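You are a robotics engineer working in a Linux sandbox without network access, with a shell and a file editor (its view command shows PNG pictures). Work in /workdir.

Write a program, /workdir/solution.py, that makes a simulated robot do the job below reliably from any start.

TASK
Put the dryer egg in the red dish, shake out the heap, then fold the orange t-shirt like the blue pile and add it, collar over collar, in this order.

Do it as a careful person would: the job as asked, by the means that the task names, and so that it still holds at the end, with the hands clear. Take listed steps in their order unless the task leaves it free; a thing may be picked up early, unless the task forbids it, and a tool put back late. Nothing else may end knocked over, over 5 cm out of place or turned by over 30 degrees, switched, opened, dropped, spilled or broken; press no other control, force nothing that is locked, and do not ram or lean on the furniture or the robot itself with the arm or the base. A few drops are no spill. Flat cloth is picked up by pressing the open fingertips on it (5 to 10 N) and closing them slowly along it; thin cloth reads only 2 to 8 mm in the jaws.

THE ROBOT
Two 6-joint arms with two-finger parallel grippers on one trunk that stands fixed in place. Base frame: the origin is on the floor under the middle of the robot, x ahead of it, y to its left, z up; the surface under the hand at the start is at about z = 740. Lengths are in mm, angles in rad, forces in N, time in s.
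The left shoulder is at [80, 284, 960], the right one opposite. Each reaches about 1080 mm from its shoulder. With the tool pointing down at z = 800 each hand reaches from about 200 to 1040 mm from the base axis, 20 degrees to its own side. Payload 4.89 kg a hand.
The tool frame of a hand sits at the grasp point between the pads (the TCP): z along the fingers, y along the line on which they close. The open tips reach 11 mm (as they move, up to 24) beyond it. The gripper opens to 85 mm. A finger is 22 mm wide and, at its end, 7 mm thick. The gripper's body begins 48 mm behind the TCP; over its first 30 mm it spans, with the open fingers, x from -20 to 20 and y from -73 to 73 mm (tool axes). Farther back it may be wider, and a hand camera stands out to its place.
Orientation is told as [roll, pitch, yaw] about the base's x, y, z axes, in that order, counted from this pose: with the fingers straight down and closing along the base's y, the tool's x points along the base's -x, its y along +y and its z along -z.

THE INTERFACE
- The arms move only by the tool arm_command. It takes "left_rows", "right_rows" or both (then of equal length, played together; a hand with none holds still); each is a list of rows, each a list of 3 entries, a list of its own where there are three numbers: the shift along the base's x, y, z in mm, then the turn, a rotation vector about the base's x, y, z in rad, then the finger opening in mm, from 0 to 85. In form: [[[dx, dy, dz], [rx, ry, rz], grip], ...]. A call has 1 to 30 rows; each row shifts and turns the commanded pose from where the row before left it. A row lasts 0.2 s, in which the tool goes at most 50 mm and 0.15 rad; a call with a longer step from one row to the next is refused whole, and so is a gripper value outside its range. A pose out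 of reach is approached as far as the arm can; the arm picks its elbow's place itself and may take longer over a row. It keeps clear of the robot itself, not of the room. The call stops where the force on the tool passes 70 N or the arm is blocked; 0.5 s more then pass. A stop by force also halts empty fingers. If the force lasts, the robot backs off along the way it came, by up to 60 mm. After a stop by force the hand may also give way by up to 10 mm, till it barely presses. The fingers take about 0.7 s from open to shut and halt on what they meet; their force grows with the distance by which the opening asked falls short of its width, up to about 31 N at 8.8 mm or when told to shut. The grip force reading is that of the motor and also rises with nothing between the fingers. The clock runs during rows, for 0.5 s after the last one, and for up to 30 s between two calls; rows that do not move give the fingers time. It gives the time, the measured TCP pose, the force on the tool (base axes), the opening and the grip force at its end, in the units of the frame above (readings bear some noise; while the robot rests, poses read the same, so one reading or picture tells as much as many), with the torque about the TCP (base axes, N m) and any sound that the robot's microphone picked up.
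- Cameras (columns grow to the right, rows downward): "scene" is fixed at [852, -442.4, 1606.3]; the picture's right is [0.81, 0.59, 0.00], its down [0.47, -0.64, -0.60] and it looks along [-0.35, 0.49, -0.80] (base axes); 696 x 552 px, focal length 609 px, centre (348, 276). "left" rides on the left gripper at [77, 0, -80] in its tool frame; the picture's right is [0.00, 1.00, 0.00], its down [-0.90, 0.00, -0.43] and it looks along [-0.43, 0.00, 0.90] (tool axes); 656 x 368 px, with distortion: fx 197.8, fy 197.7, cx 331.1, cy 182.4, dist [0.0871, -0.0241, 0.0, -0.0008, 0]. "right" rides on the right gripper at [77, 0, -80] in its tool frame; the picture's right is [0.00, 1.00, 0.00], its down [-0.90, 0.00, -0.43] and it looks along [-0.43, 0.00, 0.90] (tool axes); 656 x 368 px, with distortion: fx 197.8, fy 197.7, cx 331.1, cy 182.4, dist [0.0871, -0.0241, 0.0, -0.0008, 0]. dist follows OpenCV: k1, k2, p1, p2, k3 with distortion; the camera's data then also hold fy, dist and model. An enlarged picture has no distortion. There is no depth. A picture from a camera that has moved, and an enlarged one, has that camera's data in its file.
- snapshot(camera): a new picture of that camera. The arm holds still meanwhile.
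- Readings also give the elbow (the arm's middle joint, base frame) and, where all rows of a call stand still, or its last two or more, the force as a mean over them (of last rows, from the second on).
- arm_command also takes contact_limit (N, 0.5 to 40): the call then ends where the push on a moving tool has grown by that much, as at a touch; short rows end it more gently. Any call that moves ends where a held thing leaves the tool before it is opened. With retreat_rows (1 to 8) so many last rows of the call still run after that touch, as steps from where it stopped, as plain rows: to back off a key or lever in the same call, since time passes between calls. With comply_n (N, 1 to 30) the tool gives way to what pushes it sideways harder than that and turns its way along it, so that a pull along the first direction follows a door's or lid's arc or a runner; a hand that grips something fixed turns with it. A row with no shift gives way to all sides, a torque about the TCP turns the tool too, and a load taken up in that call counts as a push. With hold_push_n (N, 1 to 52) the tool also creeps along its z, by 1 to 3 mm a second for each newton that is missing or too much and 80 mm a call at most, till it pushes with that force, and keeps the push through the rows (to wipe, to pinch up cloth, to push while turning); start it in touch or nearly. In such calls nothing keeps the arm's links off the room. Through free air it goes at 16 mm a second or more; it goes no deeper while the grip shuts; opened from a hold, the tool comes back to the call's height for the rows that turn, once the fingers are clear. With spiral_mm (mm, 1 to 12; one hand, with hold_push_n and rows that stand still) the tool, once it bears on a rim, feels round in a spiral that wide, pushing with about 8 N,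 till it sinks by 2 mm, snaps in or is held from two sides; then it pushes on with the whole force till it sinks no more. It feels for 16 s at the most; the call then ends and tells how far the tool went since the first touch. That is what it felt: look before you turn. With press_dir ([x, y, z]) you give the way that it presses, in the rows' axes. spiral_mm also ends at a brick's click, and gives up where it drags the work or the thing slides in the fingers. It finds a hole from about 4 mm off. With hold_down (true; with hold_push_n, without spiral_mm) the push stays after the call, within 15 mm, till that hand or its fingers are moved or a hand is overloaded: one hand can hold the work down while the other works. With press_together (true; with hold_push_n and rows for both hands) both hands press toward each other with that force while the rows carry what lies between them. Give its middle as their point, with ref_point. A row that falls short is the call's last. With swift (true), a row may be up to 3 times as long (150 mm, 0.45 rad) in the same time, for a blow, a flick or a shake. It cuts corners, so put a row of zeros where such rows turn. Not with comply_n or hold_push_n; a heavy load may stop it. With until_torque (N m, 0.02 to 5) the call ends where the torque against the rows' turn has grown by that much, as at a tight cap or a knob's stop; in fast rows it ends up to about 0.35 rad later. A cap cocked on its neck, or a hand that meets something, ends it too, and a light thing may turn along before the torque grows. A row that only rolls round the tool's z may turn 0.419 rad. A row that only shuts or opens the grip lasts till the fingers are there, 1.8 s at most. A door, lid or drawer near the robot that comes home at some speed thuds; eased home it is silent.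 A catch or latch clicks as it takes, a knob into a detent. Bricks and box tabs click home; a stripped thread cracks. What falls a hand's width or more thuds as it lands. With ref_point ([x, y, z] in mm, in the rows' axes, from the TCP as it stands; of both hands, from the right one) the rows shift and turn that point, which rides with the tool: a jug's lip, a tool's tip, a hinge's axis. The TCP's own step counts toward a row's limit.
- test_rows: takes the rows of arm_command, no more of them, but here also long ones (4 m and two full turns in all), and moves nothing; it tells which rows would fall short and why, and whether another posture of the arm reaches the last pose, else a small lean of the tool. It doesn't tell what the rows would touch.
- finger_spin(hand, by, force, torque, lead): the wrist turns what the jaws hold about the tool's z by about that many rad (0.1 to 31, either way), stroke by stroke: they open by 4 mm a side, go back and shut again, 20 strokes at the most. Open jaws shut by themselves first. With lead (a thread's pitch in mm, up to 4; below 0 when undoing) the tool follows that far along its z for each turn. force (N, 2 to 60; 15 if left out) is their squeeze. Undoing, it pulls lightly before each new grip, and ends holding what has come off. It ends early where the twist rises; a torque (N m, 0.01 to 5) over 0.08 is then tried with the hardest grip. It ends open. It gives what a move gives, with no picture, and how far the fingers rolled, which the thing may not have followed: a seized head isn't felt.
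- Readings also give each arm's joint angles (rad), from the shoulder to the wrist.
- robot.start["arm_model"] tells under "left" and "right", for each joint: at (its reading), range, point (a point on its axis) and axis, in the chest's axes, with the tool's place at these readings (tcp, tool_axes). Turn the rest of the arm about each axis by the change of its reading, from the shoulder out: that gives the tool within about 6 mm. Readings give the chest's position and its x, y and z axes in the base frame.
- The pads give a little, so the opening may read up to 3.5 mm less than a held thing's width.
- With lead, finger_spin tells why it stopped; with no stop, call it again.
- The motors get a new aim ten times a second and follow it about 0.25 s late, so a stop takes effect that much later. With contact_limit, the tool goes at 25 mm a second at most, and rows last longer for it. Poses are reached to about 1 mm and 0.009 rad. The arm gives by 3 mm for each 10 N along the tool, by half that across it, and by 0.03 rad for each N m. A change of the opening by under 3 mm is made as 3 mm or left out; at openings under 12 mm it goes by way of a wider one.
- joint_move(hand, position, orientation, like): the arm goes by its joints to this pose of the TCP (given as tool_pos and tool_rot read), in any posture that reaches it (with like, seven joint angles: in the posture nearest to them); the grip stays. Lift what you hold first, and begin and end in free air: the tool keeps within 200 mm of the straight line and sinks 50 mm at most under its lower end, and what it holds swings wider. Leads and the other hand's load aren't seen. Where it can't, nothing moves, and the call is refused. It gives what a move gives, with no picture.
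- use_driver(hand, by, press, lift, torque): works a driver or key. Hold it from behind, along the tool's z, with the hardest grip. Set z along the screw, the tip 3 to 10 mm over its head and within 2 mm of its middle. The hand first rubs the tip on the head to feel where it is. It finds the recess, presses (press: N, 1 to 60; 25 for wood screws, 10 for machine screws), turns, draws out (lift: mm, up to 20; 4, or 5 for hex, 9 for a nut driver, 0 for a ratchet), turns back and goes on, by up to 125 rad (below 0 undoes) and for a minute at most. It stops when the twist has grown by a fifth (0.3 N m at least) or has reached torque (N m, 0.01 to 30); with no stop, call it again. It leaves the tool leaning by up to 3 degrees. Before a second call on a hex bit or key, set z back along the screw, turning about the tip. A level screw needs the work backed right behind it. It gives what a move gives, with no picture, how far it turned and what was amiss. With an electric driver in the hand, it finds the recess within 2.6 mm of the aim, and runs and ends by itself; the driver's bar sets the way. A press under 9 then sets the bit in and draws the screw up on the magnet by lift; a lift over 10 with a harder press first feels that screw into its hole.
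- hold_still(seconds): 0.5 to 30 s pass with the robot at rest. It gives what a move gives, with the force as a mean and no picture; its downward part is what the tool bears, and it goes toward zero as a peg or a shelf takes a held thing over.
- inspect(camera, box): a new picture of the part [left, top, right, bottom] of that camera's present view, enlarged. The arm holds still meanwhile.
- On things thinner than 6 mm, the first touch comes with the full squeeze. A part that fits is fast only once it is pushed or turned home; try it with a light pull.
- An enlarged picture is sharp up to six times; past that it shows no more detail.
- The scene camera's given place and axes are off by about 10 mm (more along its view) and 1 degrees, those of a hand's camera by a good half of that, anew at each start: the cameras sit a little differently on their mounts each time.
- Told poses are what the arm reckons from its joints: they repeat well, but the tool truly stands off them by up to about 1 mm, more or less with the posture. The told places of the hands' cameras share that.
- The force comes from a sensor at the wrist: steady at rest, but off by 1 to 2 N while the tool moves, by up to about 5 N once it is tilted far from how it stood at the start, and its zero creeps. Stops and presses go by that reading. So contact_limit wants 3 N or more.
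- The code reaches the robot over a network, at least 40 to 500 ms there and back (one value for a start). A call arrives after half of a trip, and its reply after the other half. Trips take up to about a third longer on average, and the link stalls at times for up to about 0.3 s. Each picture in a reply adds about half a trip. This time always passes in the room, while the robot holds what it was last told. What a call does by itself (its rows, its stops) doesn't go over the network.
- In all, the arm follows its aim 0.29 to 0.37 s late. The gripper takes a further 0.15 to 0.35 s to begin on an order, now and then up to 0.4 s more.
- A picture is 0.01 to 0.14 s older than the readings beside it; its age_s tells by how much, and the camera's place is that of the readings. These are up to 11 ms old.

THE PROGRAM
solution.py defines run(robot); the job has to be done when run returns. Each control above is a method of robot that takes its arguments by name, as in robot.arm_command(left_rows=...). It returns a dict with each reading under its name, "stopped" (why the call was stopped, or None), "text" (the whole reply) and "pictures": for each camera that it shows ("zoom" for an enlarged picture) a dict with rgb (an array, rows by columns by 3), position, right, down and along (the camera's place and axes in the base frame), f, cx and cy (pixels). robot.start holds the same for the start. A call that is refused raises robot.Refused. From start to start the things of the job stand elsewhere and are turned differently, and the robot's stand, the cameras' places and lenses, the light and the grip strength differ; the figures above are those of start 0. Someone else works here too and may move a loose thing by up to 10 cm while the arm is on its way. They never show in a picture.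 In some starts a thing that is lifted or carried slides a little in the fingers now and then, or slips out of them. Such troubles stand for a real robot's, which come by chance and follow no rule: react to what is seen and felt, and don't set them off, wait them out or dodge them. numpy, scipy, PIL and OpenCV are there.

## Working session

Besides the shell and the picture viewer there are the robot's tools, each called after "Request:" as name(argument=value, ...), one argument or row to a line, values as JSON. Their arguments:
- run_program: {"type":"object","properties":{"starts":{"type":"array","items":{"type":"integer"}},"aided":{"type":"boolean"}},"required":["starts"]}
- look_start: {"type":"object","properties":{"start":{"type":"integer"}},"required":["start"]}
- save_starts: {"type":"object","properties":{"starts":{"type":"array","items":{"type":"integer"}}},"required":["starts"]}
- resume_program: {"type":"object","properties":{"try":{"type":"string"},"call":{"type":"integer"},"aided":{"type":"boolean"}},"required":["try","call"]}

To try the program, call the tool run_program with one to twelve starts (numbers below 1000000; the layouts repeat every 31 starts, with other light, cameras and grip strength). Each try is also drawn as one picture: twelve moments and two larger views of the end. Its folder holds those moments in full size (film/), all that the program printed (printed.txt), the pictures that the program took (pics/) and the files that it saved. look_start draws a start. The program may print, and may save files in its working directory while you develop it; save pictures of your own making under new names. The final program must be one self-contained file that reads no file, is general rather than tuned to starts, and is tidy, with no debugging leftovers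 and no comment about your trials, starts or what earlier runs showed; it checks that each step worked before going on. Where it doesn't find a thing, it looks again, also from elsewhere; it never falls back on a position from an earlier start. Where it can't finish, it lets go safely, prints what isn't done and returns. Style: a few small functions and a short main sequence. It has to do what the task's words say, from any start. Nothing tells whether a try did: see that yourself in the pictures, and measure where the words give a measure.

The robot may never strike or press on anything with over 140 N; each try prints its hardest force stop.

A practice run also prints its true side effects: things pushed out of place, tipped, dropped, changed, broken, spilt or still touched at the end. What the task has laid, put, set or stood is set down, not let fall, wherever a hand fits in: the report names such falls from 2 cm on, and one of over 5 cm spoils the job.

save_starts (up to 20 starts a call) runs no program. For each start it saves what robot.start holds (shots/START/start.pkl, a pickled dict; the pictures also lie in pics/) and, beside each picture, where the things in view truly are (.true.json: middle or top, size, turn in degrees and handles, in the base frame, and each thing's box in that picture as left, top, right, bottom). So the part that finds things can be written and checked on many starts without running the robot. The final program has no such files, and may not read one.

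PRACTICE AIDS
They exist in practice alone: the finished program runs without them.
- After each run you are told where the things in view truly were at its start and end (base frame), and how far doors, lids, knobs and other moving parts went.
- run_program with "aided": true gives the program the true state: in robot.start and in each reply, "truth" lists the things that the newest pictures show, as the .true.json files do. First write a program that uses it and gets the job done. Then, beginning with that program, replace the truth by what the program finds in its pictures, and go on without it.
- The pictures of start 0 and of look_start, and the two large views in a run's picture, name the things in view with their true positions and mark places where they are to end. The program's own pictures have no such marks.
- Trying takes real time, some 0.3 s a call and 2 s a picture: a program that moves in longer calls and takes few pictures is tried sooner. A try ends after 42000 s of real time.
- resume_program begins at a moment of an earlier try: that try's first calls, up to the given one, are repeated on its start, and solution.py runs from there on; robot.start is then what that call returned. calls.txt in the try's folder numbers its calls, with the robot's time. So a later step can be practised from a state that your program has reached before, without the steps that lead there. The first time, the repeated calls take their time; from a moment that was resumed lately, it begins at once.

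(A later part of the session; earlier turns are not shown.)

Request:
run_program(
  starts=[155,157,159,161,163,164,165,166,168,171,174,180],
  aided=true,
)

```text
start 155: the program ran to its end; ended at 293 s after 145 calls; force stops 0; side effects: none; picture: runs/019_start155/film.png
truly, at the start (base frame, mm): dryer egg middle [572.0, -144.0, 761.0], turned 155.0 degrees; egg dish top [585.0, -289.0, 745.0], turned -80.0 degrees; orange t-shirt middle [723.0, 395.0, 771.0], its own corners (two of the hem, then the upper outer ends) [[697.0, 374.0, 748.0], [723.0, 375.0, 741.0], [805.0, 330.0, 741.0], [667.0, 481.0, 742.0]], the middle of its top edge [760.0, 424.0, 742.0], 21% lying open; red dish middle [585.0, -289.0, 755.0], turned -80.0 degrees; folded blue t-shirt middle [796.0, -290.0, 771.0], turned -88.0 degrees; folded blue t-shirt middle [794.0, -286.0, 750.0], turned -90.0 degrees
truly, at the end (base frame, mm): dryer egg middle [583.0, -282.0, 766.0], turned 131.0 degrees; egg dish top [585.0, -289.0, 745.0], turned -80.0 degrees; orange t-shirt middle [772.0, -294.0, 795.0], its own corners (two of the hem, then the upper outer ends) [[858.0, -230.0, 795.0], [868.0, -301.0, 795.0], [790.0, -363.0, 790.0], [789.0, -329.0, 800.0]], the middle of its top edge [884.0, -288.0, 783.0], 27% lying open; red dish middle [585.0, -289.0, 755.0], turned -80.0 degrees; folded blue t-shirt middle [796.0, -292.0, 771.0], turned -87.0 degrees; folded blue t-shirt middle [794.0, -286.0, 750.0], turned -90.0 degrees

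start 157: the program ran to its end; ended at 288 s after 147 calls; force stops 0; side effects: none; picture: runs/019_start157/film.png
truly, at the start (base frame, mm): dryer egg middle [475.0, -165.0, 761.0], turned 154.0 degrees; egg dish top [445.0, -354.0, 745.0], turned -97.0 degrees; orange t-shirt middle [584.0, 329.0, 770.0], its own corners (two of the hem, then the upper outer ends) [[551.0, 329.0, 748.0], [572.0, 314.0, 741.0], [610.0, 228.0, 741.0], [593.0, 432.0, 742.0]], the middle of its top edge [631.0, 330.0, 742.0], 21% lying open; folded blue t-shirt middle [666.0, -384.0, 771.0], turned -81.0 degrees; folded blue t-shirt middle [665.0, -375.0, 750.0], turned -83.0 degrees; red dish middle [445.0, -354.0, 755.0], turned -97.0 degrees
truly, at the end (base frame, mm): dryer egg middle [445.0, -351.0, 766.0], turned 117.0 degrees; egg dish top [445.0, -354.0, 745.0], turned -97.0 degrees; orange t-shirt middle [646.0, -387.0, 795.0], its own corners (two of the hem, then the upper outer ends) [[730.0, -310.0, 794.0], [737.0, -398.0, 792.0], [666.0, -449.0, 790.0], [673.0, -319.0, 790.0]], the middle of its top edge [750.0, -376.0, 789.0], 27% lying open; folded blue t-shirt middle [666.0, -387.0, 771.0], turned -79.0 degrees; red dish middle [445.0, -354.0, 755.0], turned -97.0 degrees; folded blue t-shirt middle [665.0, -375.0, 750.0], turned -83.0 degrees

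start 159: the program ran to its end; ended at 353 s after 160 calls; force stops 0; side effects: none; picture: runs/019_start159/film.png
truly, at the start (base frame, mm): dryer egg middle [304.0, -554.0, 761.0], turned 175.0 degrees; egg dish top [281.0, -708.0, 745.0], turned -93.0 degrees; orange t-shirt middle [483.0, -93.0, 770.0], its own corners (two of the hem, then the upper outer ends) [[451.0, -105.0, 748.0], [477.0, -112.0, 741.0], [542.0, -179.0, 741.0], [454.0, 6.0, 742.0]], the middle of its top edge [526.0, -76.0, 742.0], 22% lying open; red dish middle [281.0, -708.0, 755.0], turned -93.0 degrees; folded blue t-shirt middle [521.0, -727.0, 771.0], turned -109.0 degrees; folded blue t-shirt middle [519.0, -721.0, 750.0], turned -112.0 degrees
truly, at the end (base frame, mm): dryer egg middle [287.0, -707.0, 766.0], turned -145.0 degrees; egg dish top [281.0, -708.0, 745.0], turned -93.0 degrees; orange t-shirt middle [498.0, -717.0, 794.0], its own corners (two of the hem, then the upper outer ends) [[608.0, -672.0, 792.0], [581.0, -756.0, 794.0], [491.0, -792.0, 791.0], [505.0, -749.0, 802.0]], the middle of its top edge [595.0, -759.0, 787.0], 27% lying open; folded blue t-shirt middle [518.0, -741.0, 771.0], turned -103.0 degrees; folded blue t-shirt middle [519.0, -724.0, 750.0], turned -111.0 degrees; red dish middle [281.0, -708.0, 755.0], turned -93.0 degrees
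fold_in_half: the fingers hold no cloth

start 161: the program ran to its end; ended at 265 s after 147 calls; force stops 0; side effects: none; picture: runs/019_start161/film.png
truly, at the start (base frame, mm): dryer egg middle [612.0, -149.0, 761.0], turned -177.0 degrees; egg dish top [585.0, -338.0, 745.0], turned -80.0 degrees; orange t-shirt middle [802.0, 353.0, 770.0], its own corners (two of the hem, then the upper outer ends) [[768.0, 348.0, 748.0], [792.0, 337.0, 741.0], [842.0, 258.0, 741.0], [794.0, 457.0, 742.0]], the middle of its top edge [848.0, 362.0, 742.0], 21% lying open; red dish middle [585.0, -338.0, 755.0], turned -80.0 degrees
truly, at the end (base frame, mm): dryer egg middle [591.0, -334.0, 766.0], turned -132.0 degrees; egg dish top [585.0, -338.0, 745.0], turned -80.0 degrees; orange t-shirt middle [798.0, -304.0, 798.0], its own corners (two of the hem, then the upper outer ends) [[889.0, -279.0, 797.0], [877.0, -336.0, 795.0], [821.0, -365.0, 795.0], [794.0, -352.0, 808.0]], the middle of its top edge [887.0, -337.0, 785.0], 26% lying open; red dish middle [585.0, -338.0, 755.0], turned -80.0 degrees; folded blue t-shirt middle [819.0, -315.0, 771.0], turned -100.0 degrees; folded blue t-shirt middle [818.0, -314.0, 750.0], turned -103.0 degrees

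start 163: the program ran to its end; ended at 276 s after 131 calls; force stops 0; side effects: none; picture: runs/019_start163/film.png
truly, at the start (base frame, mm): dryer egg middle [589.0, -144.0, 761.0], turned -167.0 degrees; egg dish top [600.0, -318.0, 745.0], turned -91.0 degrees; orange t-shirt middle [712.0, 365.0, 771.0], its own corners (two of the hem, then the upper outer ends) [[682.0, 350.0, 748.0], [708.0, 347.0, 741.0], [781.0, 287.0, 741.0], [673.0, 461.0, 742.0]], the middle of its top edge [753.0, 388.0, 742.0], 22% lying open; red dish middle [600.0, -318.0, 755.0], turned -91.0 degrees; folded blue t-shirt middle [822.0, -296.0, 771.0], turned -109.0 degrees; folded blue t-shirt middle [820.0, -291.0, 750.0], turned -111.0 degrees
truly, at the end (base frame, mm): dryer egg middle [602.0, -316.0, 766.0], turned -143.0 degrees; egg dish top [600.0, -318.0, 745.0], turned -91.0 degrees; orange t-shirt middle [705.0, 74.0, 747.0], its own corners (two of the hem, then the upper outer ends) [[922.0, 129.0, 754.0], [922.0, 47.0, 753.0], [615.0, 122.0, 757.0], [603.0, 33.0, 752.0]], the middle of its top edge [514.0, 62.0, 742.0], 54% lying open
fold_side: out of reach
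fold_in_half: the fingers hold no cloth
fold_in_half: the fingers hold no cloth

start 164: the program ran to its end; ended at 272 s after 140 calls; force stops 0; side effects: none; picture: runs/019_start164/film.png
truly, at the start (base frame, mm): dryer egg middle [553.0, -192.0, 761.0], turned 171.0 degrees; egg dish top [540.0, -390.0, 745.0], turned -98.0 degrees; orange t-shirt middle [675.0, 221.0, 770.0], its own corners (two of the hem, then the upper outer ends) [[642.0, 215.0, 748.0], [666.0, 204.0, 741.0], [720.0, 128.0, 741.0], [662.0, 324.0, 742.0]], the middle of its top edge [720.0, 232.0, 742.0], 22% lying open; red dish middle [540.0, -390.0, 755.0], turned -98.0 degrees; folded blue t-shirt middle [749.0, -407.0, 771.0], turned -93.0 degrees; folded blue t-shirt middle [748.0, -407.0, 750.0], turned -96.0 degrees
truly, at the end (base frame, mm): dryer egg middle [535.0, -391.0, 766.0], turned -150.0 degrees; egg dish top [540.0, -390.0, 745.0], turned -98.0 degrees; orange t-shirt middle [731.0, -396.0, 795.0], its own corners (two of the hem, then the upper outer ends) [[823.0, -349.0, 791.0], [811.0, -421.0, 790.0], [734.0, -398.0, 809.0], [710.0, -393.0, 800.0]], the middle of its top edge [840.0, -406.0, 783.0], 28% lying open; red dish middle [540.0, -390.0, 755.0], turned -98.0 degrees; folded blue t-shirt middle [749.0, -415.0, 771.0], turned -90.0 degrees; folded blue t-shirt middle [748.0, -408.0, 750.0], turned -96.0 degrees

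start 165: the program ran to its end; ended at 263 s after 140 calls; force stops 0; side effects: none; picture: runs/019_start165/film.png
truly, at the start (base frame, mm): dryer egg middle [485.0, -125.0, 761.0], turned 151.0 degrees; egg dish top [507.0, -287.0, 745.0], turned -87.0 degrees; orange t-shirt middle [612.0, 286.0, 771.0], its own corners (two of the hem, then the upper outer ends) [[580.0, 276.0, 748.0], [605.0, 268.0, 741.0], [667.0, 198.0, 741.0], [588.0, 387.0, 742.0]], the middle of its top edge [656.0, 302.0, 742.0], 21% lying open; folded blue t-shirt middle [723.0, -285.0, 771.0], turned -83.0 degrees; folded blue t-shirt middle [724.0, -278.0, 750.0], turned -86.0 degrees; red dish middle [507.0, -287.0, 755.0], turned -87.0 degrees
truly, at the end (base frame, mm): dryer egg middle [507.0, -285.0, 766.0], turned 126.0 degrees; egg dish top [507.0, -287.0, 745.0], turned -87.0 degrees; orange t-shirt middle [701.0, -283.0, 793.0], its own corners (two of the hem, then the upper outer ends) [[785.0, -206.0, 791.0], [788.0, -290.0, 791.0], [736.0, -270.0, 789.0], [711.0, -314.0, 796.0]], the middle of its top edge [809.0, -274.0, 785.0], 27% lying open; red dish middle [507.0, -287.0, 755.0], turned -87.0 degrees; folded blue t-shirt middle [727.0, -301.0, 771.0], turned -77.0 degrees; folded blue t-shirt middle [724.0, -281.0, 750.0], turned -85.0 degrees

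start 166: the program ran to its end; ended at 273 s after 144 calls; force stops 0; side effects: none; picture: runs/019_start166/film.png
truly, at the start (base frame, mm): dryer egg middle [419.0, -83.0, 761.0], turned 163.0 degrees; egg dish top [442.0, -302.0, 745.0], turned -77.0 degrees; orange t-shirt middle [575.0, 263.0, 770.0], its own corners (two of the hem, then the upper outer ends) [[542.0, 265.0, 748.0], [562.0, 249.0, 741.0], [594.0, 161.0, 741.0], [591.0, 365.0, 742.0]], the middle of its top edge [622.0, 261.0, 742.0], 21% lying open; folded blue t-shirt middle [667.0, -305.0, 771.0], turned -78.0 degrees; red dish middle [442.0, -302.0, 755.0], turned -77.0 degrees; folded blue t-shirt middle [666.0, -296.0, 750.0], turned -81.0 degrees
truly, at the end (base frame, mm): dryer egg middle [447.0, -304.0, 766.0], turned 146.0 degrees; egg dish top [442.0, -302.0, 745.0], turned -77.0 degrees; orange t-shirt middle [638.0, -274.0, 785.0], its own corners (two of the hem, then the upper outer ends) [[703.0, -184.0, 762.0], [731.0, -310.0, 791.0], [706.0, -332.0, 796.0], [639.0, -197.0, 752.0]], the middle of its top edge [750.0, -276.0, 783.0], 28% lying open; red dish middle [442.0, -302.0, 755.0], turned -77.0 degrees; folded blue t-shirt middle [669.0, -315.0, 771.0], turned -76.0 degrees; folded blue t-shirt middle [666.0, -299.0, 750.0], turned -80.0 degrees

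start 168: the program ran to its end; ended at 286 s after 156 calls; force stops 0; side effects: none; picture: runs/019_start168/film.png
truly, at the start (base frame, mm): dryer egg middle [477.0, -44.0, 761.0], turned -162.0 degrees; egg dish top [489.0, -225.0, 745.0], turned -100.0 degrees; orange t-shirt middle [635.0, 402.0, 771.0], its own corners (two of the hem, then the upper outer ends) [[605.0, 387.0, 748.0], [632.0, 384.0, 741.0], [705.0, 325.0, 741.0], [594.0, 498.0, 742.0]], the middle of its top edge [676.0, 425.0, 742.0], 22% lying open; red dish middle [489.0, -225.0, 755.0], turned -100.0 degrees; folded blue t-shirt middle [712.0, -222.0, 771.0], turned -83.0 degrees; folded blue t-shirt middle [712.0, -214.0, 750.0], turned -85.0 degrees
truly, at the end (base frame, mm): dryer egg middle [487.0, -223.0, 766.0], turned -155.0 degrees; egg dish top [489.0, -225.0, 745.0], turned -100.0 degrees; orange t-shirt middle [694.0, -212.0, 796.0], its own corners (two of the hem, then the upper outer ends) [[781.0, -128.0, 795.0], [776.0, -243.0, 793.0], [740.0, -277.0, 794.0], [726.0, -171.0, 787.0]], the middle of its top edge [794.0, -212.0, 785.0], 26% lying open; red dish middle [489.0, -225.0, 755.0], turned -100.0 degrees; folded blue t-shirt middle [712.0, -222.0, 771.0], turned -83.0 degrees; folded blue t-shirt middle [712.0, -214.0, 750.0], turned -85.0 degrees
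fold_in_half: the fingers hold no cloth

start 171: the program ran to its end; ended at 272 s after 148 calls; force stops 0; side effects: none; picture: runs/019_start171/film.png
truly, at the start (base frame, mm): dryer egg middle [556.0, -88.0, 761.0], turned 172.0 degrees; egg dish top [619.0, -312.0, 745.0], turned -87.0 degrees; orange t-shirt middle [802.0, 325.0, 770.0], its own corners (two of the hem, then the upper outer ends) [[769.0, 318.0, 748.0], [793.0, 308.0, 741.0], [848.0, 232.0, 741.0], [788.0, 428.0, 742.0]], the middle of its top edge [847.0, 336.0, 742.0], 21% lying open; red dish middle [619.0, -312.0, 755.0], turned -87.0 degrees; folded blue t-shirt middle [825.0, -322.0, 771.0], turned -87.0 degrees; folded blue t-shirt middle [825.0, -317.0, 750.0], turned -90.0 degrees
truly, at the end (base frame, mm): dryer egg middle [619.0, -310.0, 766.0], turned 129.0 degrees; egg dish top [619.0, -312.0, 745.0], turned -87.0 degrees; orange t-shirt middle [789.0, -275.0, 782.0], its own corners (two of the hem, then the upper outer ends) [[793.0, -128.0, 754.0], [861.0, -189.0, 774.0], [826.0, -396.0, 783.0], [741.0, -229.0, 782.0]], the middle of its top edge [893.0, -299.0, 783.0], 36% lying open; red dish middle [619.0, -312.0, 755.0], turned -87.0 degrees; folded blue t-shirt middle [825.0, -322.0, 771.0], turned -87.0 degrees; folded blue t-shirt middle [825.0, -317.0, 750.0], turned -90.0 degrees

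start 174: the program ran to its end; ended at 245 s after 125 calls; force stops 0; side effects: none; picture: runs/019_start174/film.png
truly, at the start (base frame, mm): dryer egg middle [479.0, -169.0, 761.0], turned 167.0 degrees; egg dish top [443.0, -345.0, 745.0], turned -97.0 degrees; orange t-shirt middle [636.0, 341.0, 771.0], its own corners (two of the hem, then the upper outer ends) [[606.0, 327.0, 748.0], [632.0, 323.0, 741.0], [703.0, 261.0, 741.0], [599.0, 438.0, 742.0]], the middle of its top edge [678.0, 363.0, 742.0], 22% lying open; folded blue t-shirt middle [662.0, -342.0, 771.0], turned -104.0 degrees; folded blue t-shirt middle [660.0, -340.0, 750.0], turned -107.0 degrees; red dish middle [443.0, -345.0, 755.0], turned -97.0 degrees
truly, at the end (base frame, mm): dryer egg middle [437.0, -343.0, 766.0], turned -148.0 degrees; egg dish top [443.0, -345.0, 745.0], turned -97.0 degrees; orange t-shirt middle [558.0, 33.0, 747.0], its own corners (two of the hem, then the upper outer ends) [[781.0, 76.0, 758.0], [773.0, 10.0, 749.0], [433.0, 72.0, 765.0], [462.0, -6.0, 758.0]], the middle of its top edge [366.0, 32.0, 742.0], 53% lying open
fold_in_half: the fingers hold no cloth
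fold_in_half: the fingers hold no cloth

start 180: the program ran to its end; ended at 295 s after 144 calls; force stops 0; side effects: none; picture: runs/019_start180/film.png
truly, at the start (base frame, mm): dryer egg middle [619.0, -230.0, 761.0], turned 175.0 degrees; egg dish top [583.0, -400.0, 745.0], turned -88.0 degrees; orange t-shirt middle [704.0, 238.0, 770.0], its own corners (two of the hem, then the upper outer ends) [[671.0, 239.0, 748.0], [692.0, 223.0, 741.0], [727.0, 136.0, 741.0], [716.0, 341.0, 742.0]], the middle of its top edge [751.0, 238.0, 742.0], 21% lying open; red dish middle [583.0, -400.0, 755.0], turned -88.0 degrees; folded blue t-shirt middle [804.0, -417.0, 771.0], turned -88.0 degrees; folded blue t-shirt middle [802.0, -413.0, 750.0], turned -91.0 degrees
truly, at the end (base frame, mm): dryer egg middle [583.0, -400.0, 766.0], turned -140.0 degrees; egg dish top [583.0, -400.0, 745.0], turned -88.0 degrees; orange t-shirt middle [783.0, -411.0, 794.0], its own corners (two of the hem, then the upper outer ends) [[868.0, -344.0, 791.0], [865.0, -429.0, 792.0], [841.0, -462.0, 793.0], [822.0, -359.0, 790.0]], the middle of its top edge [888.0, -405.0, 783.0], 28% lying open; red dish middle [583.0, -400.0, 755.0], turned -88.0 degrees; folded blue t-shirt middle [805.0, -426.0, 771.0], turned -84.0 degrees; folded blue t-shirt middle [802.0, -414.0, 750.0], turned -90.0 degrees
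```

```bash
cd /workdir; grep -H "drift" runs/019_*/log.txt | grep slide | cut -c6-; python relief.py '019_*' bundle,end 245 8
```

```text
019_start155/log.txt:drift [-10.   3.   0.] slide 150
019_start157/log.txt:drift [-6. 14.  0.] slide 23
019_start159/log.txt:drift [1. 1. 0.] slide 0
019_start161/log.txt:drift [-13.  -3.   0.] slide 150
019_start164/log.txt:drift [-3.  3.  0.] slide 116
019_start165/log.txt:drift [-8.  1.  0.] slide 92
019_start166/log.txt:drift [-2. 17.  0.] slide 53
019_start168/log.txt:drift [-6. 20.  0.] slide 126
019_start171/log.txt:drift [-5. -2.  0.] slide 150
019_start180/log.txt:drift [-2. 18.  0.] slide 150
019_start155 bundle h 20/28/44 sd 5.4 216x185 fill 0.93
019_start155 end h 16/26/38 sd 5.5 218x189 fill 0.91 F-8 N+12 L+12 R-0 +7d
019_start157 bundle h 18/26/39 sd 6.0 218x193 fill 0.92
019_start157 end h 18/26/34 sd 5.0 212x198 fill 0.92 F-16 N+4 L+11 R+6 +0d
019_start159 bundle h 15/26/34 sd 6.0 222x195 fill 0.93
019_start159 end h 12/26/39 sd 8.1 208x207 fill 0.87 F-19 N+7 L+12 R+8 +4d
019_start161 bundle h 16/26/34 sd 5.7 218x182 fill 0.92
019_start161 end h 16/27/40 sd 7.2 198x201 fill 0.86 F-23 N-1 L+15 R+2 +2d
019_start164 bundle h 16/26/34 sd 5.9 220x190 fill 0.95
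019_start164 end h 9/22/36 sd 7.5 213x206 fill 0.88 F-8 N+1 L+14 R+6 +3d
019_start165 bundle h 18/28/34 sd 4.8 217x192 fill 0.94
019_start165 end h 16/24/34 sd 5.2 226x187 fill 0.87 F-8 N+8 L+5 R-0 +1d
019_start166 bundle h 16/27/38 sd 6.1 223x196 fill 0.92
019_start166 end h 3/16/40 sd 11.7 205x222 fill 0.81 F-18 N-4 L+49 R-8 -4d
019_start168 bundle h 15/26/38 sd 6.2 220x200 fill 0.89
019_start168 end h 12/24/40 sd 7.2 205x203 fill 0.84 F-20 N-7 L+26 R+8 -6d
019_start171 bundle h 16/28/39 sd 6.8 231x202 fill 0.88
019_start171 end h -9/18/34 sd 12.7 208x275 fill 0.72 F-19 N+32 L+60 R+9 +35d
019_start180 bundle h 16/26/39 sd 6.4 226x191 fill 0.93
019_start180 end h 16/24/32 sd 4.9 220x200 fill 0.89 F-16 N+10 L+14 R+2 +1d
```

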